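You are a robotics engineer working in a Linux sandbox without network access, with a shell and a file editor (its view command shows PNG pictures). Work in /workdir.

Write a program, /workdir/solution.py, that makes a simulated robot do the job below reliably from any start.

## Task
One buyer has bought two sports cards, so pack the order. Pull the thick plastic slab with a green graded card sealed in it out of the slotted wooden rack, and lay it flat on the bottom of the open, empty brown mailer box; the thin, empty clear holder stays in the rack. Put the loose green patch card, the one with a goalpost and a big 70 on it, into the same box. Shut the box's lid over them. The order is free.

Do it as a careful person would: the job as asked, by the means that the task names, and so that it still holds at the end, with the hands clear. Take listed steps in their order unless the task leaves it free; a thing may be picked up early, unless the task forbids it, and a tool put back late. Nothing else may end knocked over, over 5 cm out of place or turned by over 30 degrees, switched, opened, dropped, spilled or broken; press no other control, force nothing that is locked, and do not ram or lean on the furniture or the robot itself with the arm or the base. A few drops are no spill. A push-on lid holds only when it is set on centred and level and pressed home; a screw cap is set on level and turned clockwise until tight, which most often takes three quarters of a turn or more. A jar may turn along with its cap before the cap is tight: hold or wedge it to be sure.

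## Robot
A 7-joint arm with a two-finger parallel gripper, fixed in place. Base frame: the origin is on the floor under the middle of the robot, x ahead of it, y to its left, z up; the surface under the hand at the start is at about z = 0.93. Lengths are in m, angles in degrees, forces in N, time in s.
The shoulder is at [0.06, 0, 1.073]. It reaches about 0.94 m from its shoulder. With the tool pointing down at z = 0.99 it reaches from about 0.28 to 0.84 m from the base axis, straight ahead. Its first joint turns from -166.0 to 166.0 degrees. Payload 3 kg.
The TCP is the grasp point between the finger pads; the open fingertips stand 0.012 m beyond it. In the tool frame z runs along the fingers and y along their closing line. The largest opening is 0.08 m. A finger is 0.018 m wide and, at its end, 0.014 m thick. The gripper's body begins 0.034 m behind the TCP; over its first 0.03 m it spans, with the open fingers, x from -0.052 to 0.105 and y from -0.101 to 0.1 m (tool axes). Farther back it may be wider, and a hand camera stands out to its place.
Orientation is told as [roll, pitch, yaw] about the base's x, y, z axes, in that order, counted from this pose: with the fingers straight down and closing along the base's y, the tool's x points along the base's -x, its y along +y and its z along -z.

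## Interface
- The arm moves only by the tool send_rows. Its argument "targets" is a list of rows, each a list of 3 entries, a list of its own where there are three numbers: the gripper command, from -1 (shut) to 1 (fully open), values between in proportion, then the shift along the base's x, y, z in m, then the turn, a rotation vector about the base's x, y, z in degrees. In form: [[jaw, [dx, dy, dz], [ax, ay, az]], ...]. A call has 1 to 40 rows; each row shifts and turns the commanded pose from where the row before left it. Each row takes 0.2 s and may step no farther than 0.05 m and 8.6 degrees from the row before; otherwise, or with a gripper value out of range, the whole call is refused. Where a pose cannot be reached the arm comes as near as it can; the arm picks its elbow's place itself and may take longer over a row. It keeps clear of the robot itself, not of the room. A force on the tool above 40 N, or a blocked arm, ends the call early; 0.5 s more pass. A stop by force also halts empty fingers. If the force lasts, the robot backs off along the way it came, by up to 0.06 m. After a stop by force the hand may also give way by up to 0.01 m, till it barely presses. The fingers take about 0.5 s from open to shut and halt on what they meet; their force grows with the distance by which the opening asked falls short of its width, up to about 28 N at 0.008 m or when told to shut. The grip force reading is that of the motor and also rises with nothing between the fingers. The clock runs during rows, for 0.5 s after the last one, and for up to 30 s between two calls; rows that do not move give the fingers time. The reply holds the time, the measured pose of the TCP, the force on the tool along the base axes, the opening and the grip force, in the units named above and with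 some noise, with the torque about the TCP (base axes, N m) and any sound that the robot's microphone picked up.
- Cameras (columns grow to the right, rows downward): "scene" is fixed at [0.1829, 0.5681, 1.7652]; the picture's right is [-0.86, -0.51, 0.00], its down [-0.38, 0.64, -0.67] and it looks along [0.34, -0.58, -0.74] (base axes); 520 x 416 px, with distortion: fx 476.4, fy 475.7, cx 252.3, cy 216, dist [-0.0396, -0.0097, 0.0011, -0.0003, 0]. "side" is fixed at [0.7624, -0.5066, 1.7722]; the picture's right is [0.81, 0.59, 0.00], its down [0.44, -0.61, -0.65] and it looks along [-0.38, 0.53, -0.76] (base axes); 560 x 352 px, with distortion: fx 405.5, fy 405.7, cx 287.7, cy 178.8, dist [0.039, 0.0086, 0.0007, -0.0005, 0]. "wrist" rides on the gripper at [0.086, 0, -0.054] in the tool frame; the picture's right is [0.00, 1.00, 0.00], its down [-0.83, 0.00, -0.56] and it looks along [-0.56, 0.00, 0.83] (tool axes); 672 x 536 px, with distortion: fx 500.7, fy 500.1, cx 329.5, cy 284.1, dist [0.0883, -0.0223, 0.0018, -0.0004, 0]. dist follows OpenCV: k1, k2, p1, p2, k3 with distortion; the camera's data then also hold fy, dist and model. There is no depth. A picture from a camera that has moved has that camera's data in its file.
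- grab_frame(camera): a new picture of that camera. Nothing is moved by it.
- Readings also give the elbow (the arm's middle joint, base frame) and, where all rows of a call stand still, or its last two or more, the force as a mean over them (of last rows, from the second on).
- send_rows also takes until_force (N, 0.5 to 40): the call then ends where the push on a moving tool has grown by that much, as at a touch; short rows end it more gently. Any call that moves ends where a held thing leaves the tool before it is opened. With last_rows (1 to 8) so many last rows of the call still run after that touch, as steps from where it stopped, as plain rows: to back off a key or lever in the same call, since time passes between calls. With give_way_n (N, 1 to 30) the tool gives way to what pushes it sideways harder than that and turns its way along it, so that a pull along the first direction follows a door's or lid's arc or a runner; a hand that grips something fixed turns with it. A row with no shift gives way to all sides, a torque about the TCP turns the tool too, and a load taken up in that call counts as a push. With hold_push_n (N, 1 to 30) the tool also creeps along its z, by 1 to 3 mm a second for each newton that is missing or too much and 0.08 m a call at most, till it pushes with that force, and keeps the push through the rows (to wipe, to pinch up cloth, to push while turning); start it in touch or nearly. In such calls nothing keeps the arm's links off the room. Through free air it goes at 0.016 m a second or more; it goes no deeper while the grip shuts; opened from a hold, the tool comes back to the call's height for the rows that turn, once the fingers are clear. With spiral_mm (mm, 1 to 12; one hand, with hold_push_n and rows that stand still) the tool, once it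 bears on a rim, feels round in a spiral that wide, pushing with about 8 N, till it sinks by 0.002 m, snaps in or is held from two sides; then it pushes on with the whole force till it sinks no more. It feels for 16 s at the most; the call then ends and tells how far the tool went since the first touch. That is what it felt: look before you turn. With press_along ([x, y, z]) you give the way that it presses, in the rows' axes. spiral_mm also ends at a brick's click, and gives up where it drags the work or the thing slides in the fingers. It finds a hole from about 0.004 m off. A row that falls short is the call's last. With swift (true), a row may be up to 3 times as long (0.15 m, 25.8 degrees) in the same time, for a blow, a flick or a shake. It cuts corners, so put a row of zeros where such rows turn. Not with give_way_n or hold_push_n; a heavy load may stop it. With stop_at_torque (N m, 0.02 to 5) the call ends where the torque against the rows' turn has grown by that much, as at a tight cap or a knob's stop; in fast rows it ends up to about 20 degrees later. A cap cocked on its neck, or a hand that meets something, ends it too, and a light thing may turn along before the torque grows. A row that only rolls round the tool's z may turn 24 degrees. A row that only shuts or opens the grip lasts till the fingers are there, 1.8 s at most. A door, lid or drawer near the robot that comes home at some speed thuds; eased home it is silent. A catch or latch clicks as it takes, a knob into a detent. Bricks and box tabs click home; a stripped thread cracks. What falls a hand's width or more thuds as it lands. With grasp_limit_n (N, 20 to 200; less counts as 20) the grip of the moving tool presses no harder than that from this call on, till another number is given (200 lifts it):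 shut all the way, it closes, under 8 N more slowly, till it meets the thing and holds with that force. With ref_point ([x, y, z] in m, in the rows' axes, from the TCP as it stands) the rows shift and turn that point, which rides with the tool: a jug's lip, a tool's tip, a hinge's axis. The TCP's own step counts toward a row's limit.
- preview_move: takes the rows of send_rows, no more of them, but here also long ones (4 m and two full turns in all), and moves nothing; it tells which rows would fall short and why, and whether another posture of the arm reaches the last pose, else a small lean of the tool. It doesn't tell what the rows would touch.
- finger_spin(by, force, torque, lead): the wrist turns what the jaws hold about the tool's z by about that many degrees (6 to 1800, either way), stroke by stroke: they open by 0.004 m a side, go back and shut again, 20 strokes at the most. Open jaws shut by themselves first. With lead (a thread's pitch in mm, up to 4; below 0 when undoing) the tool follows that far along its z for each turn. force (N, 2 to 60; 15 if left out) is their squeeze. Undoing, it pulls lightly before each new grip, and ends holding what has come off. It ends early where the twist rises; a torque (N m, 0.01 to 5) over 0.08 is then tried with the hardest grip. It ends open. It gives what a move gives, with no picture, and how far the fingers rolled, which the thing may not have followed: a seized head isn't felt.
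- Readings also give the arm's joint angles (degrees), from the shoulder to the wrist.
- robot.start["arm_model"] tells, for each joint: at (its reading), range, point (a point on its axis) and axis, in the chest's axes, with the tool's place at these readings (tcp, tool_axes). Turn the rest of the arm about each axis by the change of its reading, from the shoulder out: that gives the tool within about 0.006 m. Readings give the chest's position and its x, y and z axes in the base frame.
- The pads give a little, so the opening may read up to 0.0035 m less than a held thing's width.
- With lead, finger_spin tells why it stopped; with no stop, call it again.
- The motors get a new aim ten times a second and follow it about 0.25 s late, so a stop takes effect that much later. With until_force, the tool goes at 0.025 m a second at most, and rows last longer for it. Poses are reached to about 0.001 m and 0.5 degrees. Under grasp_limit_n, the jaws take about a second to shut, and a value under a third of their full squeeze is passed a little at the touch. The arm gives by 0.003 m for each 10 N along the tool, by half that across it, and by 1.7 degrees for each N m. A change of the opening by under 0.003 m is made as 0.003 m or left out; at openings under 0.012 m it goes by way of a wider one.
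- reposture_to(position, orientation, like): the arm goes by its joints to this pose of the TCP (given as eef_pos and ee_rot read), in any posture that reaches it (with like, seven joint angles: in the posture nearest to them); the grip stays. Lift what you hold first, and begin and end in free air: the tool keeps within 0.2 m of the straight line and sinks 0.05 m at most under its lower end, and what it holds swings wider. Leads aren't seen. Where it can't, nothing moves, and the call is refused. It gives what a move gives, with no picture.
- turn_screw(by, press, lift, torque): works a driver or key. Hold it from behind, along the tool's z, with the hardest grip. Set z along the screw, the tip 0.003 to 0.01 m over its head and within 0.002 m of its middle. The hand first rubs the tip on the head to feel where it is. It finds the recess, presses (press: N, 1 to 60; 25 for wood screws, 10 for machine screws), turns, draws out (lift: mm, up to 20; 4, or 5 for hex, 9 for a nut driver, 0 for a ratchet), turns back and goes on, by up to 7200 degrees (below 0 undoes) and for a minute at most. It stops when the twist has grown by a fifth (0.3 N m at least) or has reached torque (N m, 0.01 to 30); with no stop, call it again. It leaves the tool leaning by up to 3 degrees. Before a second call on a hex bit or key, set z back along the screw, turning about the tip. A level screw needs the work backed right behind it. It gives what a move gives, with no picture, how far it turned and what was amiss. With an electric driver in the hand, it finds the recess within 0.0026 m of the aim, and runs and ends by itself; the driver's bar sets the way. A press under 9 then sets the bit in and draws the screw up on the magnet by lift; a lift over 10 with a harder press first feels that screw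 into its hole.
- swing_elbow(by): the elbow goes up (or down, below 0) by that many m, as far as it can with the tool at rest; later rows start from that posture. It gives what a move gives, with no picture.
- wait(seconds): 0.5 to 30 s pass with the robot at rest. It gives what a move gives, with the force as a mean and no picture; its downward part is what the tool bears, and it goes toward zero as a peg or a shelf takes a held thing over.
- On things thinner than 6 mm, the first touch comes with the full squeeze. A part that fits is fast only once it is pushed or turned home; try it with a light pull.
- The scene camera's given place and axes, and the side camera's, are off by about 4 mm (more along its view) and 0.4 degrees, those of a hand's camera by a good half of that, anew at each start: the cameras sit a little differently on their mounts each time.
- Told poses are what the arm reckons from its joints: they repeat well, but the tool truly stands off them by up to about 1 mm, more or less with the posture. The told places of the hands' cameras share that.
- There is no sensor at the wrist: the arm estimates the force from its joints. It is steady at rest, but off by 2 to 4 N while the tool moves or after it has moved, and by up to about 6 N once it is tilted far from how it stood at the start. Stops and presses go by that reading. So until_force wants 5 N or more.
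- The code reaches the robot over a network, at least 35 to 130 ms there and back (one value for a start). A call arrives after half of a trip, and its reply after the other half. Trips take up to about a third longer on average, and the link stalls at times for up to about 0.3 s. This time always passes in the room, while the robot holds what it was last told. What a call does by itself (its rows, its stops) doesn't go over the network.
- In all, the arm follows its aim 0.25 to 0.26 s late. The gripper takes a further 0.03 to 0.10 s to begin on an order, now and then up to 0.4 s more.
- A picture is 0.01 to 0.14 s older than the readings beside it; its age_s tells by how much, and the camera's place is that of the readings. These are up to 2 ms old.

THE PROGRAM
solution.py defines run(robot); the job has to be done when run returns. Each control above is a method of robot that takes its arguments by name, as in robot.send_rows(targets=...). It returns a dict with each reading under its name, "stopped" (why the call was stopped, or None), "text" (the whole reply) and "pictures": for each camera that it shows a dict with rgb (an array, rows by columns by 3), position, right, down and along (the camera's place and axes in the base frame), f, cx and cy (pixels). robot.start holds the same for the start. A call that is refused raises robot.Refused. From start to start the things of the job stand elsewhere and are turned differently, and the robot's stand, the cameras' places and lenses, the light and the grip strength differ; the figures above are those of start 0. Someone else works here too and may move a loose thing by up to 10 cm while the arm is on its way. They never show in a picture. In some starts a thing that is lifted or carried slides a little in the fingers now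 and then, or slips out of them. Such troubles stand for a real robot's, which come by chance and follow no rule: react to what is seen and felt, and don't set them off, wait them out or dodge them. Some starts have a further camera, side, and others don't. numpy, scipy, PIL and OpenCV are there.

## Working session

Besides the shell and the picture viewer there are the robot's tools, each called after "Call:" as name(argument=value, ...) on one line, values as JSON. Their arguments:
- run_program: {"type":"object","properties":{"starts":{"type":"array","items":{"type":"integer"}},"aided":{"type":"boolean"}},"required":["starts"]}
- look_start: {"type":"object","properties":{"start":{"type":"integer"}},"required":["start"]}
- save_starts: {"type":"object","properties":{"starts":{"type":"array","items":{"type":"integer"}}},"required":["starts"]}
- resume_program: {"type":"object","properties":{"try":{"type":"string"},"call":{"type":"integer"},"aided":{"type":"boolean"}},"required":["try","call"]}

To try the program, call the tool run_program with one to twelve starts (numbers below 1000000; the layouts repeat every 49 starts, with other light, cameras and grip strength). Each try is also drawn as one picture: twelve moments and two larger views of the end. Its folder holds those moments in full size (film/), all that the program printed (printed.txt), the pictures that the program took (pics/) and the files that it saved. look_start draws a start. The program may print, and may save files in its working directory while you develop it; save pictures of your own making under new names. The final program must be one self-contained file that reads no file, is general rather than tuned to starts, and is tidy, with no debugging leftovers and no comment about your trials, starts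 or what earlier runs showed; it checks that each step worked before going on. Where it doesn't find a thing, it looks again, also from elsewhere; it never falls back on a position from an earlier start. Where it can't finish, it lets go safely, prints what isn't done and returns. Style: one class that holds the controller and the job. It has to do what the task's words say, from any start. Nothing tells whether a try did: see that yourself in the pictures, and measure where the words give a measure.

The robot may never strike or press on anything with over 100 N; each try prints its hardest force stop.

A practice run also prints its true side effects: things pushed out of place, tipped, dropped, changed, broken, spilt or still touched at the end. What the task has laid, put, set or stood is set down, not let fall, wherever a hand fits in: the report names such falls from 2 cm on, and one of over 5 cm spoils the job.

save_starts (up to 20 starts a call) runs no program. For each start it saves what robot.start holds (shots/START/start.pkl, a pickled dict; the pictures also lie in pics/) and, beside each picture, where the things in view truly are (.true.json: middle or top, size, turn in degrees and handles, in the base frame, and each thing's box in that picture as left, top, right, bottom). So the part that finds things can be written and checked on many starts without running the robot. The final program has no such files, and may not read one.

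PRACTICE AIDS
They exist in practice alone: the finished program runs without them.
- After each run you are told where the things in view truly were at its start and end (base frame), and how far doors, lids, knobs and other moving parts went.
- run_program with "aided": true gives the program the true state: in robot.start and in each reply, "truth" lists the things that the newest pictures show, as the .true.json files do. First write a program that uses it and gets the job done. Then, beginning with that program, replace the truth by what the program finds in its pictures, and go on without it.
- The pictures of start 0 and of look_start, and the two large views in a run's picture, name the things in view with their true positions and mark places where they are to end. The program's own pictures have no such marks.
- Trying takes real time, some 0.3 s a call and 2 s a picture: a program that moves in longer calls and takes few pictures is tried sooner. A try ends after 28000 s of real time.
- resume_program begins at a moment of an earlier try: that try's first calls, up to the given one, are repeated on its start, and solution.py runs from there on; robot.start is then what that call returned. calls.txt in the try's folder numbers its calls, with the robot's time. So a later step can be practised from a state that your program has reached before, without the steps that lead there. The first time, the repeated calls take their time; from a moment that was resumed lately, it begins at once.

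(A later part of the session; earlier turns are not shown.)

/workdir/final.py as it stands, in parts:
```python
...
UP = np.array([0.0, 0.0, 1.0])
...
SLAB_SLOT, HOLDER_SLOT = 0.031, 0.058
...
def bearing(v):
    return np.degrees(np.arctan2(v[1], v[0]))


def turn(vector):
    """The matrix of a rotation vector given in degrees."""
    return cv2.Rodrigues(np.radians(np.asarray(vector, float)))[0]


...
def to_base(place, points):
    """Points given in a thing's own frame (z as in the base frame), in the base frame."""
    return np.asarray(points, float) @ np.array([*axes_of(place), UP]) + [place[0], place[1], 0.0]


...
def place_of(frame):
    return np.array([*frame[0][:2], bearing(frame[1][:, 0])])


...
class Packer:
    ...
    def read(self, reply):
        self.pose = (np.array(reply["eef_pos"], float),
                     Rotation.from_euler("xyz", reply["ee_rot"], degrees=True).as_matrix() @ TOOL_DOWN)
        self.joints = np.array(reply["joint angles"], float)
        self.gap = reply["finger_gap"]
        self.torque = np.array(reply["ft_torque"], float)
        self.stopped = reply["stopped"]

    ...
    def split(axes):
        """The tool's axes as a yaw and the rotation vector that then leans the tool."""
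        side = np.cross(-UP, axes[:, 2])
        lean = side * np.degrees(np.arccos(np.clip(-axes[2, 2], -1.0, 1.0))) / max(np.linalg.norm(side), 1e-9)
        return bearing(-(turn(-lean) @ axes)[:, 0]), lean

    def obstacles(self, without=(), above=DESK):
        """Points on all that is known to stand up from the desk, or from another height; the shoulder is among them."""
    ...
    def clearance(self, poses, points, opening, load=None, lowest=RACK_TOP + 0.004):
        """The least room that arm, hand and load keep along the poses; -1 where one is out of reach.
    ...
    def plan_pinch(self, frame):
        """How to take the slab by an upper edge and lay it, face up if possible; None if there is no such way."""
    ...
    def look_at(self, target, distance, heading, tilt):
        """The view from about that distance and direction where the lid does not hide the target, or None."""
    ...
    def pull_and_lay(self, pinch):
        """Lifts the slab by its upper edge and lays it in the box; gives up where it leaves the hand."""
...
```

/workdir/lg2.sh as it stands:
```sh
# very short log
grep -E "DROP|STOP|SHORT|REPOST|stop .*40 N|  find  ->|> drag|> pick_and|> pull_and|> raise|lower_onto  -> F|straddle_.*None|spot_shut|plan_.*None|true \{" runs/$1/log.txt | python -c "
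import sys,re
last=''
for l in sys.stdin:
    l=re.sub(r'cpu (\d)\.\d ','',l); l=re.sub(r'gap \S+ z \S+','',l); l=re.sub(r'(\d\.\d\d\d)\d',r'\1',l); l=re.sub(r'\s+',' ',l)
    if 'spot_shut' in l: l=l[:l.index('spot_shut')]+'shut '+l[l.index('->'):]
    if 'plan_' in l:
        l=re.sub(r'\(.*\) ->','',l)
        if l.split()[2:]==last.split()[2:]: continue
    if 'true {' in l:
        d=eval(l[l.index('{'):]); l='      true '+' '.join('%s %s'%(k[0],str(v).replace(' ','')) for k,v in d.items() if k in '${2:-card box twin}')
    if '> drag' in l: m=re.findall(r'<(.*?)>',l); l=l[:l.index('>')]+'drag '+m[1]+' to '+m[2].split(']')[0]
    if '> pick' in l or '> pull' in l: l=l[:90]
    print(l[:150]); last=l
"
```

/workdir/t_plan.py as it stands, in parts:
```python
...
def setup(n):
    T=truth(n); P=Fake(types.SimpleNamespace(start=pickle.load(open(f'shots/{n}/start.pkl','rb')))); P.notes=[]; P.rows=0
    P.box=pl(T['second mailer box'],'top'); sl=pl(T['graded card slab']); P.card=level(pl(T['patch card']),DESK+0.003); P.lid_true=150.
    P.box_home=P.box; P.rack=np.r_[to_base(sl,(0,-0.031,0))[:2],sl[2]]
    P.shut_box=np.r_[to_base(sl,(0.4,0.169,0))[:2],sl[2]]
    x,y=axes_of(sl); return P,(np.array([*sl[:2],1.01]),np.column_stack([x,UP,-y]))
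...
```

Call:
run_program(starts=[109,110,111,112,113,114,115,116,117,118,119,120], aided=true)

```text
start 109: the program ran to its end; ended at 197 s after 71 calls; force stops 0; side effects: none; picture: runs/091_start109/film.png
truly, at the start (base frame, m): graded card slab middle [0.531, 0.45, 1.01], turned -90.0 degrees; second mailer box top [0.445, 0.276, 0.932], turned -101.0 degrees; patch card middle [0.546, -0.175, 0.931], turned 152.0 degrees; second mailer box lid middle [0.604, 0.246, 1.017], turned to 150.0 degrees (shut 0.0, open 150.0)
truly, at the end (base frame, m): graded card slab middle [0.432, 0.279, 0.935], turned -101.0 degrees; second mailer box top [0.44, 0.276, 0.932], turned -101.0 degrees; patch card middle [0.442, 0.277, 0.94], turned 79.0 degrees; second mailer box lid middle [0.425, 0.279, 0.964], turned to -0.0 degrees (shut 0.0, open 150.0); mailer box middle [0.44, 0.276, 0.947], turned -101.0 degrees; top loader middle [0.558, 0.45, 0.993], turned -90.0 degrees; slab rack middle [0.5, 0.45, 0.95], turned -90.0 degrees; first mailer box lid middle [0.684, 0.05, 0.964], turned to -0.0 degrees (shut 0.0, open 150.0); autograph card middle [0.645, 0.56, 0.93], turned -88.0 degrees
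truly, parts that move: second mailer box lid turns from 0 (shut) to 150 (open) degrees: 150 at the start, -0 to 150 on the way, -0 at the end; first mailer box lid turns from 0 (shut) to 150 (open) degrees: -0 at the start, -0 to -0 on the way, -0 at the end; scan key slides from 0 (shut) to 2 (open) mm: -0 at the start, -0 to -0 on the way, -0 at the end; left top table drawer slides from 0 (shut) to 410 (open) mm: 0 at the start, 0 to 0 on the way, 0 at the end; kitchen scale tare button slides from 0 (shut) to 2 (open) mm: -0 at the start, -0 to -0 on the way, -0 at the end; right top table drawer slides from 0 (shut) to 410 (open) mm: 0 at the start, 0 to 0 on the way, 0 at the end; right middle table drawer slides from 0 (shut) to 410 (open) mm: 0 at the start, 0 to 0 on the way, 0 at the end
 38 107.3 !STOP pick_and_place stopped in row 16: the held thing left the tool; the command z 0.992
 59 161.8 !STOP pick_and_place stopped in row 9: the held thing left the tool; the commande z 0.958

start 110: the program ran to its end; ended at 218 s after 87 calls; force stops 0; side effects: none; picture: runs/091_start110/film.png
truly, at the start (base frame, m): graded card slab middle [0.581, 0.35, 1.01], turned -90.0 degrees; second mailer box top [0.586, 0.169, 0.932], turned 88.0 degrees; patch card middle [0.461, -0.201, 0.931], turned 34.0 degrees; second mailer box lid middle [0.425, 0.175, 1.017], turned to 150.0 degrees (shut 0.0, open 150.0)
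truly, at the end (base frame, m): graded card slab middle [0.58, 0.166, 0.935], turned -92.0 degrees; second mailer box top [0.589, 0.168, 0.932], turned 88.0 degrees; patch card middle [0.592, 0.166, 0.94], turned -92.0 degrees; second mailer box lid middle [0.604, 0.167, 0.964], turned to -0.0 degrees (shut 0.0, open 150.0); mailer box middle [0.589, 0.168, 0.947], turned 88.0 degrees; top loader middle [0.608, 0.35, 0.993], turned -90.0 degrees; slab rack middle [0.55, 0.35, 0.95], turned -90.0 degrees; first mailer box lid middle [0.734, -0.05, 0.964], turned to -0.0 degrees (shut 0.0, open 150.0); packed mailer box middle [0.75, -0.05, 0.947], turned -90.0 degrees; kitchen scale tare button middle [0.924, 0.225, 0.949], slid to -0.0 (shut 0.0, open 0.002); autograph card middle [0.695, 0.46, 0.93], turned -88.0 degrees; autograph card middle [0.8, 0.5, 0.93], turned -93.0 degrees
truly, parts that move: second mailer box lid turns from 0 (shut) to 150 (open) degrees: 150 at the start, -0 to 150 on the way, -0 at the end; first mailer box lid turns from 0 (shut) to 150 (open) degrees: -0 at the start, -0 to -0 on the way, -0 at the end; kitchen scale tare button slides from 0 (shut) to 2 (open) mm: -0 at the start, -0 to -0 on the way, -0 at the end; scan key slides from 0 (shut) to 2 (open) mm: -0 at the start, -0 to -0 on the way, -0 at the end; left top table drawer slides from 0 (shut) to 410 (open) mm: 0 at the start, 0 to 0 on the way, 0 at the end; scanner power key slides from 0 (shut) to 2 (open) mm: -0 at the start, -0 to -0 on the way, -0 at the end; right top table drawer slides from 0 (shut) to 410 (open) mm: 0 at the start, 0 to 0 on the way, 0 at the end; right middle table drawer slides from 0 (shut) to 410 (open) mm: 0 at the start, 0 to 0 on the way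, 0 at the end
 38 102.3 !STOP pick_and_place stopped in row 15: the held thing left the tool; the command z 0.993
 49 124.6 !STOP pick_and_place stopped in row 8: the held thing left the tool; the commande z 0.992
 61 148.7 !STOP pick_and_place stopped in row 9: the held thing left the tool; the commande z 0.992

start 111: the program ran to its end; ended at 272 s after 101 calls; force stops 0; side effects: patch card was dropped, not set down; patch card doesn't lie flat; picture: runs/091_start111/film.png
truly, at the start (base frame, m): graded card slab middle [0.694, -0.128, 1.01], turned -135.0 degrees; second mailer box top [0.61, -0.319, 0.932], turned 104.0 degrees; patch card middle [0.335, -0.312, 0.931], turned 21.0 degrees; second mailer box lid middle [0.453, -0.358, 1.017], turned to 150.0 degrees (shut 0.0, open 150.0)
truly, at the end (base frame, m): graded card slab middle [0.603, -0.322, 0.935], turned -76.0 degrees; second mailer box top [0.612, -0.318, 0.932], turned 104.0 degrees; patch card middle [0.586, -0.438, 0.95], turned 52.0 degrees; second mailer box lid middle [0.516, -0.342, 1.06], turned to 102.9 degrees (shut 0.0, open 150.0); first mailer box lid middle [0.52, -0.519, 0.964], turned to -0.0 degrees (shut 0.0, open 150.0); packed mailer box middle [0.531, -0.53, 0.947], turned -135.0 degrees; mailer box middle [0.612, -0.318, 0.947], turned 104.0 degrees; kitchen scale tare button middle [0.848, -0.459, 0.949], slid to -0.0 (shut 0.0, open 0.002); tape dispenser middle [0.736, -0.749, 0.966], turned -45.0 degrees; top loader middle [0.713, -0.147, 0.993], turned -135.0 degrees; rubber stamp middle [0.421, -0.795, 0.969], turned -135.0 degrees
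truly, parts that move: second mailer box lid turns from 0 (shut) to 150 (open) degrees: 150 at the start, 102.8 to 150 on the way, 102.9 at the end; first mailer box lid turns from 0 (shut) to 150 (open) degrees: -0 at the start, -0 to -0 on the way, -0 at the end; kitchen scale tare button slides from 0 (shut) to 2 (open) mm: -0 at the start, -0 to -0 on the way, -0 at the end; scan key slides from 0 (shut) to 2 (open) mm: -0 at the start, -0 to -0 on the way, -0 at the end; right top table drawer slides from 0 (shut) to 410 (open) mm: 0 at the start, 0 to 0 on the way, 0 at the end; right middle table drawer slides from 0 (shut) to 410 (open) mm: 0 at the start, 0 to 0 on the way, 0 at the end
 72 205.3 !STOP pick_and_place stopped in row 4: the held thing left the tool; the commande z 1.112
 89 244.8 !STOP pick_and_place stopped in row 17: the held thing left the tool; the command z 1.133
Stopped, as the patch card lies where it cannot be taken. Not done: patch card into the box, lid shut.

start 112: the program ran to its end; ended at 182 s after 63 calls; force stops 0; side effects: none; picture: runs/091_start112/film.png
truly, at the start (base frame, m): graded card slab middle [0.531, 0.45, 1.01], turned -90.0 degrees; second mailer box top [0.479, 0.153, 0.932], turned -145.0 degrees; patch card middle [0.526, -0.127, 0.931], turned 120.0 degrees; second mailer box lid middle [0.572, 0.021, 1.017], turned to 150.0 degrees (shut 0.0, open 150.0); mailer box middle [0.479, 0.153, 0.947], turned -145.0 degrees; slab rack middle [0.5, 0.45, 0.95], turned -90.0 degrees; top loader middle [0.558, 0.45, 0.993], turned -90.0 degrees
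truly, at the end (base frame, m): graded card slab middle [0.486, 0.153, 0.935], turned 35.0 degrees; second mailer box top [0.477, 0.158, 0.932], turned -145.0 degrees; patch card middle [0.478, 0.159, 0.94], turned 35.0 degrees; second mailer box lid middle [0.468, 0.171, 0.964], turned to -0.0 degrees (shut 0.0, open 150.0); mailer box middle [0.477, 0.158, 0.947], turned -145.0 degrees; top loader middle [0.558, 0.45, 0.993], turned -90.0 degrees; slab rack middle [0.5, 0.45, 0.95], turned -90.0 degrees; first mailer box lid middle [0.684, 0.05, 0.964], turned to -0.0 degrees (shut 0.0, open 150.0); packed mailer box middle [0.7, 0.05, 0.947], turned -90.0 degrees
truly, parts that move: second mailer box lid turns from 0 (shut) to 150 (open) degrees: 150 at the start, -0 to 150 on the way, -0 at the end; first mailer box lid turns from 0 (shut) to 150 (open) degrees: -0 at the start, -0 to -0 on the way, -0 at the end; scan key slides from 0 (shut) to 2 (open) mm: -0 at the start, -0 to -0 on the way, -0 at the end; kitchen scale tare button slides from 0 (shut) to 2 (open) mm: -0 at the start, -0 to -0 on the way, -0 at the end; right top table drawer slides from 0 (shut) to 410 (open) mm: 0 at the start, 0 to 0 on the way, 0 at the end; right middle table drawer slides from 0 (shut) to 410 (open) mm: 0 at the start, 0 to 0 on the way, 0 at the end

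start 113: the program ran to its end; ended at 165 s after 53 calls; force stops 0; side effects: none; picture: runs/091_start113/film.png
truly, at the start (base frame, m): graded card slab middle [0.531, 0.35, 1.01], turned -90.0 degrees; second mailer box top [0.426, 0.105, 0.932], turned 25.0 degrees; patch card middle [0.439, -0.08, 0.931], turned -71.0 degrees; second mailer box lid middle [0.357, 0.251, 1.017], turned to 150.0 degrees (shut 0.0, open 150.0); mailer box middle [0.426, 0.105, 0.947], turned 25.0 degrees; first mailer box lid middle [0.684, -0.05, 0.964], turned to -0.0 degrees (shut 0.0, open 150.0)
truly, at the end (base frame, m): graded card slab middle [0.421, 0.109, 0.935], turned -155.0 degrees; second mailer box top [0.429, 0.102, 0.932], turned 25.0 degrees; patch card middle [0.428, 0.098, 0.94], turned 25.0 degrees; second mailer box lid middle [0.435, 0.088, 0.964], turned to -0.0 degrees (shut 0.0, open 150.0); mailer box middle [0.429, 0.102, 0.947], turned 25.0 degrees; first mailer box lid middle [0.684, -0.05, 0.964], turned to -0.0 degrees (shut 0.0, open 150.0); packed mailer box middle [0.7, -0.05, 0.947], turned -90.0 degrees; top loader middle [0.558, 0.35, 0.993], turned -90.0 degrees; slab rack middle [0.5, 0.35, 0.95], turned -90.0 degrees
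truly, parts that move: second mailer box lid turns from 0 (shut) to 150 (open) degrees: 150 at the start, -0 to 150 on the way, -0 at the end; first mailer box lid turns from 0 (shut) to 150 (open) degrees: -0 at the start, -0 to -0 on the way, -0 at the end; scan key slides from 0 (shut) to 2 (open) mm: -0 at the start, -0 to -0 on the way, -0 at the end; kitchen scale tare button slides from 0 (shut) to 2 (open) mm: -0 at the start, -0 to -0 on the way, -0 at the end; right top table drawer slides from 0 (shut) to 410 (open) mm: 0 at the start, 0 to 0 on the way, 0 at the end; right middle table drawer slides from 0 (shut) to 410 (open) mm: 0 at the start, 0 to 0 on the way, 0 at the end

start 114: the program ran to its end; ended at 169 s after 62 calls; force stops 0; side effects: slab rack was pushed out of place; picture: runs/091_start114/film.png
truly, at the start (base frame, m): graded card slab middle [0.531, 0.4, 1.01], turned -90.0 degrees; second mailer box top [0.499, 0.215, 0.932], turned 22.0 degrees; patch card middle [0.556, -0.176, 0.931], turned 100.0 degrees; second mailer box lid middle [0.439, 0.365, 1.017], turned to 150.0 degrees (shut 0.0, open 150.0)
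truly, at the end (base frame, m): graded card slab middle [0.496, 0.22, 0.935], turned -158.0 degrees; second mailer box top [0.501, 0.212, 0.932], turned 22.0 degrees; patch card middle [0.502, 0.21, 0.94], turned -158.0 degrees; second mailer box lid middle [0.507, 0.198, 0.964], turned to -0.0 degrees (shut 0.0, open 150.0); mailer box middle [0.501, 0.212, 0.947], turned 22.0 degrees; first mailer box lid middle [0.684, 0.0, 0.964], turned to -0.0 degrees (shut 0.0, open 150.0); top loader middle [0.745, 0.315, 0.993], turned -131.0 degrees; packed mailer box middle [0.7, 0.0, 0.947], turned -90.0 degrees; slab rack middle [0.702, 0.354, 0.95], turned -131.0 degrees; kitchen scale tare button middle [0.874, 0.275, 0.949], slid to -0.0 (shut 0.0, open 0.002); autograph card middle [0.655, 0.517, 0.93], turned -84.0 degrees
truly, parts that move: second mailer box lid turns from 0 (shut) to 150 (open) degrees: 150 at the start, -0 to 150 on the way, -0 at the end; first mailer box lid turns from 0 (shut) to 150 (open) degrees: -0 at the start, -0 to -0 on the way, -0 at the end; kitchen scale tare button slides from 0 (shut) to 2 (open) mm: -0 at the start, -0 to -0 on the way, -0 at the end; scan key slides from 0 (shut) to 2 (open) mm: -0 at the start, -0 to -0 on the way, -0 at the end; left top table drawer slides from 0 (shut) to 410 (open) mm: 0 at the start, 0 to 0 on the way, 0 at the end; scanner power key slides from 0 (shut) to 2 (open) mm: -0 at the start, -0 to -0 on the way, -0 at the end; right top table drawer slides from 0 (shut) to 410 (open) mm: 0 at the start, 0 to 0 on the way, 0 at the end; right middle table drawer slides from 0 (shut) to 410 (open) mm: 0 at the start, 0 to 0 on the way, 0 at the end

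start 115: the program ran to its end; ended at 259 s after 94 calls; force stops 0; side effects: none; picture: runs/091_start115/film.png
truly, at the start (base frame, m): graded card slab middle [0.305, 0.658, 1.01], turned -45.0 degrees; second mailer box top [0.523, 0.296, 0.932], turned 127.0 degrees; patch card middle [0.747, 0.143, 0.931], turned 83.0 degrees; second mailer box lid middle [0.394, 0.199, 1.017], turned to 150.0 degrees (shut 0.0, open 150.0)
truly, at the end (base frame, m): graded card slab middle [0.515, 0.296, 0.935], turned -50.0 degrees; second mailer box top [0.518, 0.303, 0.932], turned 134.0 degrees; patch card middle [0.528, 0.3, 0.94], turned -53.0 degrees; second mailer box lid middle [0.53, 0.313, 0.964], turned to -0.0 degrees (shut 0.0, open 150.0); mailer box middle [0.518, 0.303, 0.947], turned 134.0 degrees; first mailer box lid middle [0.696, 0.484, 0.964], turned to -0.0 degrees (shut 0.0, open 150.0); packed mailer box middle [0.707, 0.495, 0.947], turned -45.0 degrees; right top table drawer middle [0.701, 0.284, 0.785], slid to 0.0 (shut 0.0, open 0.41); thank-you note middle [0.902, 0.251, 0.93], turned -45.0 degrees
truly, parts that move: second mailer box lid turns from 0 (shut) to 150 (open) degrees: 150 at the start, -0 to 150 on the way, -0 at the end; first mailer box lid turns from 0 (shut) to 150 (open) degrees: -0 at the start, -0 to -0 on the way, -0 at the end; scan key slides from 0 (shut) to 2 (open) mm: -0 at the start, -0 to -0 on the way, -0 at the end; left top table drawer slides from 0 (shut) to 410 (open) mm: 0 at the start, 0 to 0 on the way, 0 at the end; kitchen scale tare button slides from 0 (shut) to 2 (open) mm: -0 at the start, -0 to -0 on the way, -0 at the end; right top table drawer slides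 from 0 (shut) to 410 (open) mm: 0 at the start, 0 to 0 on the way, 0 at the end; right middle table drawer slides from 0 (shut) to 410 (open) mm: 0 at the start, 0 to 0 on the way, 0 at the end
 50 136.7 !STOP pick_and_place stopped in row 24: the held thing left the tool; the command z 0.993

start 116: the program ran to its end; ended at 196 s after 53 calls; force stops 0; side effects: none; picture: runs/091_start116/film.png
truly, at the start (base frame, m): graded card slab middle [0.581, 0.45, 1.01], turned -90.0 degrees; second mailer box top [0.772, 0.236, 0.932], turned 137.0 degrees; patch card middle [0.53, -0.086, 0.931], turned 28.0 degrees; second mailer box lid middle [0.662, 0.118, 1.017], turned to 150.0 degrees (shut 0.0, open 150.0); first mailer box lid middle [0.734, 0.05, 0.964], turned to -0.0 degrees (shut 0.0, open 150.0); packed mailer box middle [0.75, 0.05, 0.947], turned -90.0 degrees
truly, at the end (base frame, m): graded card slab middle [0.78, 0.245, 0.935], turned 137.0 degrees; second mailer box top [0.774, 0.239, 0.932], turned 137.0 degrees; patch card middle [0.773, 0.238, 0.94], turned -43.0 degrees; second mailer box lid middle [0.785, 0.25, 0.964], turned to -0.0 degrees (shut 0.0, open 150.0); mailer box middle [0.774, 0.239, 0.947], turned 137.0 degrees; first mailer box lid middle [0.734, 0.05, 0.964], turned to -0.0 degrees (shut 0.0, open 150.0); kitchen scale tare button middle [0.924, 0.325, 0.949], slid to -0.0 (shut 0.0, open 0.002); packed mailer box middle [0.75, 0.05, 0.947], turned -90.0 degrees; top loader middle [0.608, 0.45, 0.993], turned -90.0 degrees; slab rack middle [0.549, 0.45, 0.95], turned -90.0 degrees; kitchen scale middle [1.01, 0.38, 0.939], turned -90.0 degrees; autograph card middle [0.695,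 0.56, 0.93], turned -88.0 degrees; scan key middle [0.873, 0.592, 0.972], slid to -0.0 (shut 0.0, open 0.002); tape dispenser middle [1.05, 0.04, 0.966], turned 0.0 degrees; autograph card middle [0.8, 0.6, 0.93], turned -93.0 degrees
truly, parts that move: second mailer box lid turns from 0 (shut) to 150 (open) degrees: 150 at the start, -0 to 150 on the way, -0 at the end; first mailer box lid turns from 0 (shut) to 150 (open) degrees: -0 at the start, -0 to -0 on the way, -0 at the end; kitchen scale tare button slides from 0 (shut) to 2 (open) mm: -0 at the start, -0 to -0 on the way, -0 at the end; scan key slides from 0 (shut) to 2 (open) mm: -0 at the start, -0 to -0 on the way, -0 at the end; left top table drawer slides from 0 (shut) to 410 (open) mm: 0 at the start, 0 to 0 on the way, 0 at the end; right top table drawer slides from 0 (shut) to 410 (open) mm: 0 at the start, 0 to 0 on the way, 0 at the end; right middle table drawer slides from 0 (shut) to 410 (open) mm: 0 at the start, 0 to 0 on the way, 0 at the end

start 117: the program ran to its end; ended at 224 s after 72 calls; force stops 0; side effects: none; picture: runs/091_start117/film.png
truly, at the start (base frame, m): graded card slab middle [0.581, 0.4, 1.01], turned -90.0 degrees; second mailer box top [0.685, 0.237, 0.932], turned 76.0 degrees; patch card middle [0.432, -0.189, 0.931], turned 110.0 degrees; second mailer box lid middle [0.528, 0.275, 1.017], turned to 150.0 degrees (shut 0.0, open 150.0)
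truly, at the end (base frame, m): graded card slab middle [0.679, 0.235, 0.935], turned -105.0 degrees; second mailer box top [0.688, 0.237, 0.932], turned 77.0 degrees; patch card middle [0.689, 0.233, 0.94], turned -104.0 degrees; second mailer box lid middle [0.704, 0.233, 0.964], turned to -0.0 degrees (shut 0.0, open 150.0); mailer box middle [0.688, 0.237, 0.947], turned 77.0 degrees; top loader middle [0.608, 0.4, 0.993], turned -90.0 degrees; kitchen scale tare button middle [0.924, 0.275, 0.949], slid to -0.0 (shut 0.0, open 0.002); first mailer box lid middle [0.734, 0.0, 0.964], turned to -0.0 degrees (shut 0.0, open 150.0); packed mailer box middle [0.75, 0.0, 0.947], turned -90.0 degrees; slab rack middle [0.55, 0.4, 0.95], turned -90.0 degrees; kitchen scale middle [1.01, 0.33, 0.939], turned -90.0 degrees; autograph card middle [0.695, 0.51, 0.93], turned -88.0 degrees; scan key middle [0.873, 0.542, 0.972], slid to -0.0 (shut 0.0, open 0.002); autograph card middle [0.8, 0.55, 0.93], turned -93.0 degrees; patch card middle [0.697, 0.59, 0.931], turned -95.0 degrees
truly, parts that move: second mailer box lid turns from 0 (shut) to 150 (open) degrees: 150 at the start, -0 to 150 on the way, -0 at the end; first mailer box lid turns from 0 (shut) to 150 (open) degrees: -0 at the start, -0 to -0 on the way, -0 at the end; kitchen scale tare button slides from 0 (shut) to 2 (open) mm: -0 at the start, -0 to -0 on the way, -0 at the end; scan key slides from 0 (shut) to 2 (open) mm: -0 at the start, -0 to -0 on the way, -0 at the end; right top table drawer slides from 0 (shut) to 410 (open) mm: 0 at the start, 0 to 0 on the way, 0 at the end; left top table drawer slides from 0 (shut) to 410 (open) mm: 0 at the start, 0 to 0 on the way, 0 at the end; scanner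 power key slides from 0 (shut) to 2 (open) mm: -0 at the start, -0 to -0 on the way, -0 at the end; right middle table drawer slides from 0 (shut) to 410 (open) mm: 0 at the start, 0 to 0 on the way, 0 at the end

start 118: the program ran to its end; ended at 166 s after 52 calls; force stops 0; side effects: none; picture: runs/091_start118/film.png
truly, at the start (base frame, m): graded card slab middle [0.531, 0.4, 1.01], turned -90.0 degrees; second mailer box top [0.725, 0.288, 0.932], turned 121.0 degrees; patch card middle [0.615, -0.189, 0.931], turned -141.0 degrees; second mailer box lid middle [0.586, 0.205, 1.017], turned to 150.0 degrees (shut 0.0, open 150.0); top loader middle [0.558, 0.4, 0.993], turned -90.0 degrees; slab rack middle [0.5, 0.4, 0.95], turned -90.0 degrees
truly, at the end (base frame, m): graded card slab middle [0.737, 0.293, 0.935], turned 121.0 degrees; second mailer box top [0.728, 0.29, 0.932], turned 121.0 degrees; patch card middle [0.729, 0.29, 0.94], turned 121.0 degrees; second mailer box lid middle [0.742, 0.298, 0.964], turned to -0.0 degrees (shut 0.0, open 150.0); mailer box middle [0.728, 0.29, 0.947], turned 121.0 degrees; top loader middle [0.558, 0.4, 0.993], turned -90.0 degrees; kitchen scale tare button middle [0.874, 0.275, 0.949], slid to -0.0 (shut 0.0, open 0.002); slab rack middle [0.5, 0.4, 0.95], turned -90.0 degrees; autograph card middle [0.645, 0.51, 0.93], turned -88.0 degrees; scan key middle [0.823, 0.542, 0.972], slid to -0.0 (shut 0.0, open 0.002); kitchen scale middle [0.96, 0.33, 0.939], turned -90.0 degrees; autograph card middle [0.75, 0.55, 0.93], turned -93.0 degrees; first mailer box lid middle [0.684, 0.0, 0.964], turned to -0.0 degrees (shut 0.0, open 150.0); packed mailer box middle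 [0.7, 0.0, 0.947], turned -90.0 degrees; patch card middle [0.647, 0.59, 0.931], turned -95.0 degrees; scanner lid middle [0.942, 0.61, 0.984], turned to -0.0 degrees (shut 0.0, open 100.0)
truly, parts that move: second mailer box lid turns from 0 (shut) to 150 (open) degrees: 150 at the start, -0 to 150 on the way, -0 at the end; kitchen scale tare button slides from 0 (shut) to 2 (open) mm: -0 at the start, -0 to -0 on the way, -0 at the end; scan key slides from 0 (shut) to 2 (open) mm: -0 at the start, -0 to -0 on the way, -0 at the end; first mailer box lid turns from 0 (shut) to 150 (open) degrees: -0 at the start, -0 to -0 on the way, -0 at the end; scanner power key slides from 0 (shut) to 2 (open) mm: -0 at the start, -0 to -0 on the way, -0 at the end; right top table drawer slides from 0 (shut) to 410 (open) mm: 0 at the start, 0 to 0 on the way, 0 at the end; scanner lid turns from 0 (shut) to 100 (open) degrees: -0 at the start, -0 to -0 on the way, -0 at the end

start 119: the program ran to its end; ended at 206 s after 74 calls; force stops 0; side effects: none; picture: runs/091_start119/film.png
truly, at the start (base frame, m): graded card slab middle [0.581, 0.45, 1.01], turned -90.0 degrees; second mailer box top [0.765, 0.241, 0.932], turned 4.0 degrees; patch card middle [0.478, 0.044, 0.931], turned -166.0 degrees; second mailer box lid middle [0.755, 0.402, 1.017], turned to 150.0 degrees (shut 0.0, open 150.0); slab rack middle [0.55, 0.45, 0.95], turned -90.0 degrees; top loader middle [0.608, 0.45, 0.993], turned -90.0 degrees
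truly, at the end (base frame, m): graded card slab middle [0.747, 0.234, 0.935], turned 3.0 degrees; second mailer box top [0.762, 0.235, 0.932], turned 3.0 degrees; patch card middle [0.76, 0.234, 0.94], turned -177.0 degrees; second mailer box lid middle [0.763, 0.219, 0.964], turned to -0.0 degrees (shut 0.0, open 150.0); mailer box middle [0.762, 0.235, 0.947], turned 3.0 degrees; first mailer box lid middle [0.734, 0.05, 0.964], turned to -0.0 degrees (shut 0.0, open 150.0); packed mailer box middle [0.75, 0.05, 0.947], turned -90.0 degrees; kitchen scale tare button middle [0.924, 0.325, 0.949], slid to -0.0 (shut 0.0, open 0.002); top loader middle [0.608, 0.45, 0.993], turned -90.0 degrees; kitchen scale middle [1.01, 0.38, 0.939], turned -90.0 degrees; tape dispenser middle [1.05, 0.04, 0.966], turned 0.0 degrees; slab rack middle [0.55, 0.45, 0.95], turned -90.0 degrees
truly, parts that move: second mailer box lid turns from 0 (shut) to 150 (open) degrees: 150 at the start, -0 to 150 on the way, -0 at the end; kitchen scale tare button slides from 0 (shut) to 2 (open) mm: -0 at the start, -0 to -0 on the way, -0 at the end; first mailer box lid turns from 0 (shut) to 150 (open) degrees: -0 at the start, -0 to -0 on the way, -0 at the end; scan key slides from 0 (shut) to 2 (open) mm: -0 at the start, -0 to -0 on the way, -0 at the end; left top table drawer slides from 0 (shut) to 410 (open) mm: 0 at the start, 0 to 0 on the way, 0 at the end; right top table drawer slides from 0 (shut) to 410 (open) mm: 0 at the start, 0 to 0 on the way, 0 at the end; right middle table drawer slides from 0 (shut) to 410 (open) mm: 0 at the start, 0 to 0 on the way, 0 at the end; scanner power key slides from 0 (shut) to 2 (open) mm: -0 at the start, -0 to -0 on the way, -0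 at the end
 19  58.2 !STOP pull_and_lay stopped in row 16: the held thing left the tool; the command z 1.088

start 120: the program ran to its end; ended at 167 s after 55 calls; force stops 0; side effects: none; picture: runs/091_start120/film.png
truly, at the start (base frame, m): graded card slab middle [0.481, 0.45, 1.01], turned -90.0 degrees; second mailer box top [0.535, 0.252, 0.932], turned 113.0 degrees; patch card middle [0.517, -0.026, 0.931], turned -9.0 degrees; second mailer box lid middle [0.387, 0.188, 1.017], turned to 150.0 degrees (shut 0.0, open 150.0); first mailer box lid middle [0.634, 0.05, 0.964], turned to -0.0 degrees (shut 0.0, open 150.0); packed mailer box middle [0.65, 0.05, 0.947], turned -90.0 degrees; thank-you note middle [0.615, -0.26, 0.93], turned -90.0 degrees; mailer box middle [0.535, 0.252, 0.947], turned 113.0 degrees; rubber stamp middle [0.76, -0.215, 0.969], turned -90.0 degrees
truly, at the end (base frame, m): graded card slab middle [0.53, 0.252, 0.935], turned -66.0 degrees; second mailer box top [0.539, 0.255, 0.932], turned 114.0 degrees; patch card middle [0.54, 0.258, 0.94], turned 115.0 degrees; second mailer box lid middle [0.553, 0.261, 0.964], turned to -0.0 degrees (shut 0.0, open 150.0); mailer box middle [0.539, 0.255, 0.947], turned 114.0 degrees; top loader middle [0.508, 0.45, 0.993], turned -90.0 degrees; first mailer box lid middle [0.634, 0.05, 0.964], turned to -0.0 degrees (shut 0.0, open 150.0); slab rack middle [0.45, 0.45, 0.95], turned -90.0 degrees; packed mailer box middle [0.65, 0.05, 0.947], turned -90.0 degrees; kitchen scale tare button middle [0.824, 0.325, 0.949], slid to -0.0 (shut 0.0, open 0.002); autograph card middle [0.595, 0.56, 0.93], turned -88.0 degrees; kitchen scale middle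 [0.91, 0.38, 0.939], turned -90.0 degrees; scan key middle [0.773, 0.592, 0.972], slid to -0.0 (shut 0.0, open 0.002); autograph card middle [0.7, 0.6, 0.93], turned -93.0 degrees; patch card middle [0.597, 0.64, 0.931], turned -95.0 degrees
truly, parts that move: second mailer box lid turns from 0 (shut) to 150 (open) degrees: 150 at the start, -0 to 150 on the way, -0 at the end; first mailer box lid turns from 0 (shut) to 150 (open) degrees: -0 at the start, -0 to -0 on the way, -0 at the end; kitchen scale tare button slides from 0 (shut) to 2 (open) mm: -0 at the start, -0 to -0 on the way, -0 at the end; scan key slides from 0 (shut) to 2 (open) mm: -0 at the start, -0 to -0 on the way, -0 at the end; left top table drawer slides from 0 (shut) to 410 (open) mm: 0 at the start, 0 to 0 on the way, 0 at the end; right top table drawer slides from 0 (shut) to 410 (open) mm: 0 at the start, 0 to 0 on the way, 0 at the end; right middle table drawer slides from 0 (shut) to 410 (open) mm: 0 at the start, 0 to 0 on the way, 0 at the end
```

```bash
cd /workdir && bash lg2.sh 091_start111 "card"; echo; cut -c1-190 runs/091_start114/log.txt | grep -v "look_at\|spot " | head -40
```

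```text
 12 45.2 find -> <[0.693, -0.129, 1.01] y-135 s89> cpu 28.9 
 12 45.2 shut -> (0.402 [0.630, -0.339, 285.0]) 
 12 45.2 > pull_and_lay (pinch open 0.03 foot [0. 0. 0.106] lean 1 ((-90.000 25.000 16.000
      true c ([0.335,-0.312,0.931],21.0,0)
 31 100.7 find -> <[0.601, -0.324, 0.934] y-76 s0> 
 33 106.1 find -> <[0.334, -0.313, 0.933] y21 s0> 
 33 106.1 shut -> (0.744 [0.532, -0.532, 225.0]) 
 33 106.1 plan_pick  None 
 33 106.1 > raise_lid () 
      true c ([0.335,-0.312,0.931],21.0,0)
 50 150.1 find -> <[0.334, -0.313, 0.933] y21 s0> 
 50 150.1 shut -> (0.811 [0.532, -0.532, 225.0]) 
 50 150.1 > pick_and_place (patch card <[0.334, -0.313, 0.943] y111 s0> [0.334, -0.313, 21
      true c ([0.296,-0.38,0.931],13.0,0)
 65 186.0 find -> <[0.295, -0.381, 0.933] y13 s0> 
 65 186.0 shut -> (0.385 [0.535, -0.537, 45.0]) 
 65 186.0 > pick_and_place (patch card <[0.295, -0.381, 0.943] y103 s0> [0.295, -0.381, 13
 72 205.3 !STOP pick_and_place stopped in row 4: the held thing left the tool; the commande z 1.112 
      true c ([0.296,-0.381,0.931],13.0,0)
 82 224.1 find -> <[0.295, -0.382, 0.933] y13 s0> 
 82 224.1 shut -> (0.410 [0.529, -0.532, 225.0]) 
 82 224.1 > pick_and_place (patch card <[0.295, -0.382, 0.943] y103 s0> [0.295, -0.382, 13
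 89 244.8 !STOP pick_and_place stopped in row 17: the held thing left the tool; the command z 1.133 
      true c ([0.586,-0.438,0.95],52.0,20)
 99 264.7 find -> <[0.585, -0.440, 0.950] y52 s18> 
 99 264.7 shut -> (0.765 [0.531, -0.533, 225.0]) 
 99 264.7 plan_pick  None 
 99 264.7 plan_drag  None 
      true c ([0.586,-0.438,0.95],52.0,20)

  0   0.0 > find_box (<itertools._tee object at 0x7f)
 12  27.4   find_box  -> None cpu 3.3 gap 0.0801 z 1.2153
 12  27.4     box off [-0.4 -1.6] 0.2 lid 150.0 150.0 mount [ -1.2  -1.5 -10. ]
 12  27.4 > find (slab <itertools._tee object at 0x7f)
 20  56.8   find  -> <[0.5303, 0.3996, 1.01] y-89 s90> cpu 24.6 gap 0.0801 z 1.1852
 20  56.8     true ([0.531, 0.4, 1.01], -90.0, 90) [-0.7 -0.4 -0. ]
 20  56.8   is_packed (slab <[0.5303, 0.3996, 1.01] y-89 s90>) -> False cpu 0.0 gap 0.0801 z 1.1852
 20  56.8   spot_shut_box ([0.5303, 0.3996, 1.01] array) -> (0.467 [0.5273, 0.2046, 201.0]) cpu 1.4 gap 0.0801 z 1.1852
 20  56.8   plan_pinch (<[0.5303, 0.3996, 1.01] y-89 s90>) -> pinch open 0.03 foot [-0.     0.     0.106] lean 0 ((-90.000 25.000 16.000 11.000 0.000) 0.000 -1) cpu 0.2 gap 0.0801 z 1.1852
 20  56.8 > pull_and_lay (pinch open 0.03 foot [-0.     0.     0.106] lean 0 ((-90.000 25.000 16.000 11.000 0.000) 0.000 -1))
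 25  72.7   feel ([0.0002, -0.0005, -0.0144]) -> False cpu 0.0 gap 0.0143 z 1.0480
 29  81.6 > lay (((-90.000 25.000 16.000 11.000 0.000) 0.000 -1) [-0.0, 0.0, 0.106])
 30  81.6   follow_box () -> True cpu 4.0 gap 0.0062 z 1.0886
 32  91.3   stop lay stopped in row 18: the force on the tool changed by as much as was ask [-0.1 -1.   0.1]
 32  91.3   feel ([-0.0, -0.0, -0.068]) -> True cpu 0.0 gap 0.0062 z 1.0292
 35 100.2   lay  -> None cpu 4.0 gap 0.0795 z 0.9740
 35 100.2   pull_and_lay  -> None cpu 5.2 gap 0.0795 z 0.9740
 35 100.2 > let_go ()
 38 104.4   let_go  -> None cpu 0.0 gap 0.0801 z 1.0334
 38 104.4     true {'slab': ([0.496, 0.222, 0.935], -158.0, 0), 'card': ([0.556, -0.176, 0.931], 100.0, 0), 'box': ([0.501, 0.214, 0.932], 22.0, None), 'twin': ([0.7, 0.0, 0.947], -90.0, 0)}
 38 104.4 > check_box ()
 40 106.9   check_box  -> view cpu 0.3 gap 0.0801 z 1.1963
 40 106.9     box off [-1.1 -1.4] 0.4 lid 150.0 150.0 mount [ -1.2  -1.5 -10. ]
 40 106.9 > find (slab <itertools.chain object at 0x7)
 40 106.9   find  -> <[0.4957, 0.2205, 0.9346] y-158 s0> cpu 1.0 gap 0.0801 z 1.1963
 40 106.9     true ([0.496, 0.222, 0.935], -158.0, 0) [-0.3 -1.5 -0.4]
 40 106.9   is_packed (slab <[0.4957, 0.2205, 0.9346] y-158 s0>) -> True cpu 0.0 gap 0.0801 z 1.1963
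 40 106.9 > find (patch card <itertools._tee object at 0x7f)
 42 112.5   find  -> <[0.5556, -0.177, 0.933] y100 s0> cpu 1.7 gap 0.0801 z 1.1525
 42 112.5     true ([0.556, -0.176, 0.931], 100.0, 0) [-0.4 -1.   2. ]
 42 112.5   is_packed (patch card <[0.5556, -0.177, 0.933] y100 s0>) -> False cpu 0.0 gap 0.0801 z 1.1525
 42 112.5   spot_shut_box ([0.5556, -0.177, 0.933] array) -> (0.531 [0.7026, 0.006, 270.0]) cpu 1.3 gap 0.0801 z 1.1525
 42 112.5   plan_pick (patch card [0.5556, -0.177, 100.4201] 0.930) -> <[0.5556, -0.177, 0.943] y-170 s0> cpu 0.3 gap 0.0801 z 1.1525
 42 112.5 > pick_and_place (patch card <[0.5556, -0.177, 0.943] y-170 s0> [0.5556, -0.177, 100.4201] 0.930)
 44 118.8 > straddle_card (<[0.5556, -0.177, 0.943] y-170 s0> [0.5556, -0.177, 100.4201] 0.930)
 44 118.8 > lower_onto (<[0.5556, -0.177, 0.943] y-170 s0>)
 45 122.5   stop lower_onto stopped in row 15: the force on the tool changed by as much as was ask [ 0.8 -1.7  1.5]
 45 122.5   lower_onto  -> True cpu 0.0 gap 0.0801 z 0.9423
 46 122.5   straddle_card  -> [0.5571, -0.1761, 100.6768] cpu 0.2 gap 0.0801 z 0.9423
 46 122.5   plan_placing (patch card <[0.5555, -0.1776, 0.9423] y-170 s0> [0.5573, -0.1773, 100.5] 0.930) -> <[0.5012, 0.2106, 0.9499] y-68 s0> cpu 0.2 gap 0.0801 z 0.9423
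```

View /workdir/runs/091_start114/film.png

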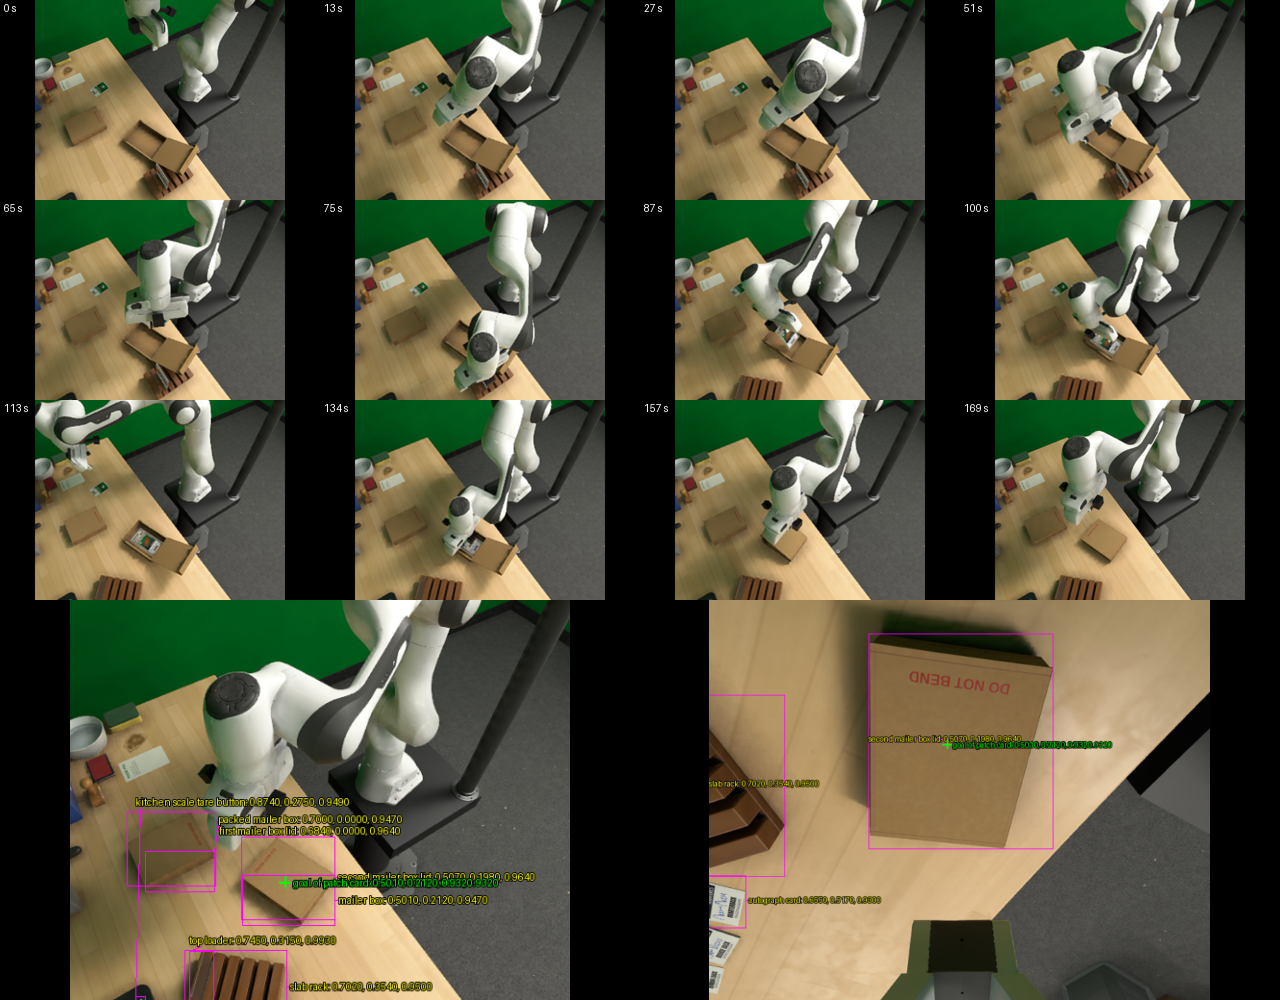

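View /workdir/runs/091_start111/film.png

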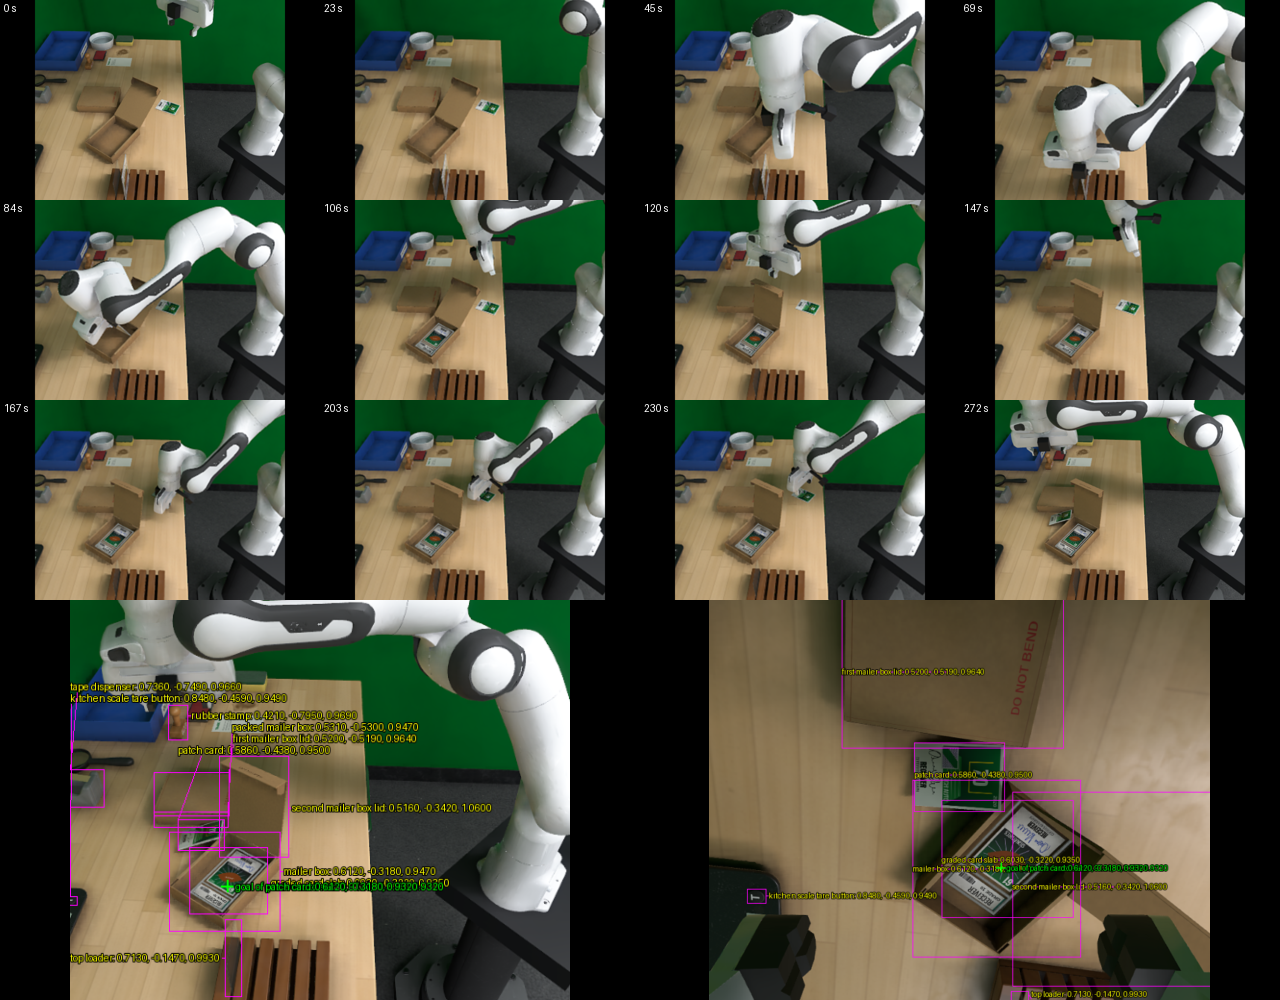

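```bash
cd /workdir && cat t38.py | tail -25; cat > t58.py <<'E'
exec(open('t_plan.py').read().split("if __name__")[0])
P,slab=setup(16); P.shut_box=None
P.box=np.array([0.5,0.2135,22.2]); slab=(np.array([0.5303,0.3996,1.01]),turn(UP*1)@slab[1]); P.slab=slab
P.rack=np.array([*to_base(place_of(slab),(0.0,-SLAB_SLOT,0.0))[:2],place_of(slab)[2]])
P.look_at(slab[0],0.31,bearing(-slab[1][:,2]),30.)
c0=P.carrying
def c(start,goal):
    w=c0(start,goal)
    for p in [start]+w:
        print(np.round(p[0],3),'%.0f'%P.split(p[1])[0],{k:round(1000*P.clearance([p],P.obstacles(without=[n for n in ('box','lid','rack','holder') if n!=k]),P.opening,P.load),1) for k in ('box','lid','rack','holder')})
    return w
P.carrying=c
P.pull_and_lay(P.plan_pinch(slab))
E
python t58.py | sed 's/np.float64//g'; grep -c . runs/091_start119/log.txt; bash lg2.sh 091_start119 "slab box" | head -12
```

```text
import sys
src=open('t_plan.py').read().split("if __name__")[0]; exec(src)
orig_route=Packer.route; orig_c=Packer.carrying
def summ(s,way):
    if not way: return '-'
    x,y,z=to_own(s.box,[p[0] for p in way]).T; ob=(abs(x) < BOX_X + 0.04) & (-BOX_Y - 0.04 < y) & (y < BOX_Y + LID)
    d=s.load.block[1][2]+DESK
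    return '%.0f/%.0f n%d'%((z.max()-d)*1000,(z[ob].max()-d)*1000,len(way))
def carrying(s,a,b):
    t=time.time(); w=orig_c(s,a,b); t=time.time()-t
    s.notes.append('[%s -> %s %.0fs]'%(summ(s,s.route(a,b,b,BULGES)),summ(s,w),t)); return w
Fake.carrying=carrying
Fake.mend_posture=lambda s: None
for n in eval(sys.argv[1]):
    t0=time.time()
    try:
        P,slab=setup(n)
        P.slab=slab; P.look_at(slab[0],0.31,bearing(-slab[1][:,2]),30.)
        P.pack(SLAB,slab); P.pack(CARD,P.find(CARD,None)); P.shut_lid(); r='ok'
    except Exception as e: r='FAIL %r'%e
    print(n,r,' '.join(x for x in P.notes if x[0] in '[ur'),flush=True)
[0.53  0.4   1.108] 91 {'box': (48.5), 'lid': (17.5), 'rack': (12.0), 'holder': (24.0)}
[0.53  0.4   1.108] 91 {'box': (48.5), 'lid': (17.5), 'rack': (12.0), 'holder': (24.0)}
[0.575 0.402 1.108] 85 {'box': (67.6), 'lid': (56.1), 'rack': (10.2), 'holder': (8.9)}
[0.619 0.4   1.107] 78 {'box': (95.7), 'lid': (79.6), 'rack': (20.5), 'holder': (45.4)}
[0.657 0.393 1.107] 72 {'box': (121.9), 'lid': (105.5), 'rack': (51.1), 'holder': (77.5)}
[0.688 0.379 1.106] 66 {'box': (141.8), 'lid': (132.4), 'rack': (75.8), 'holder': (102.4)}
[0.71  0.358 1.106] 60 {'box': (151.4), 'lid': (153.1), 'rack': (91.4), 'holder': (117.5)}
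[0.721 0.332 1.105] 53 {'box': (149.5), 'lid': (155.4), 'rack': (98.5), 'holder': (127.8)}
[0.721 0.302 1.105] 47 {'box': (135.8), 'lid': (149.3), 'rack': (100.2), 'holder': (130.6)}
[0.71  0.268 1.104] 41 {'box': (111.6), 'lid': (137.3), 'rack': (101.1), 'holder': (130.7)}
[0.689 0.232 1.104] 35 {'box': (79.0), 'lid': (124.2), 'rack': (107.1), 'holder': (133.4)}
[0.661 0.197 1.103] 28 {'box': (42.2), 'lid': (117.0), 'rack': (117.1), 'holder': (141.3)}
[0.628 0.163 1.103] 22 {'box': (22.5), 'lid': (121.6), 'rack': (130.9), 'holder': (153.1)}
[0.628 0.163 1.089] 22 {'box': (8.5), 'lid': (119.7), 'rack': (129.5), 'holder': (153.1)}
[0.499 0.217 1.089] 22 {'box': (16.1), 'lid': (22.5), 'rack': (59.7), 'holder': (85.4)}
113
 10 27.2 find -> <[0.578, 0.449, 1.01] y-90 s89> cpu 11.3 
 10 27.2 shut -> (0.370 [0.665, 0.587, 174.0]) 
 10 27.2 > pull_and_lay (pinch open 0.03 foot [-0. -0. 0.106] lean 1 ((-90.000 25.000 16.0
 19 58.2 !STOP pull_and_lay stopped in row 16: the held thing left the tool; the command z 1.088 
      true s ([0.556,0.207,0.933],142.0,0) b ([0.765,0.241,0.932],4.0,None)
 25 65.9 find -> <[0.553, 0.207, 0.934] y142 s0> 
 25 65.9 shut -> (0.615 [0.751, 0.054, 273.0]) 
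 25 65.9 plan_pinch  None 
 25 65.9 > pick_and_place (slab <[0.553, 0.207, 0.943] y52 s0> [0.553, 0.207, 142.133] 0.9
      true s ([0.749,0.239,0.935],3.0,0) b ([0.764,0.241,0.932],3.0,None)
 42 111.8 find -> <[0.748, 0.239, 0.933] y3 s0> 
 44 122.7 find -> <[0.477, 0.043, 0.933] y-166 s0> 
```

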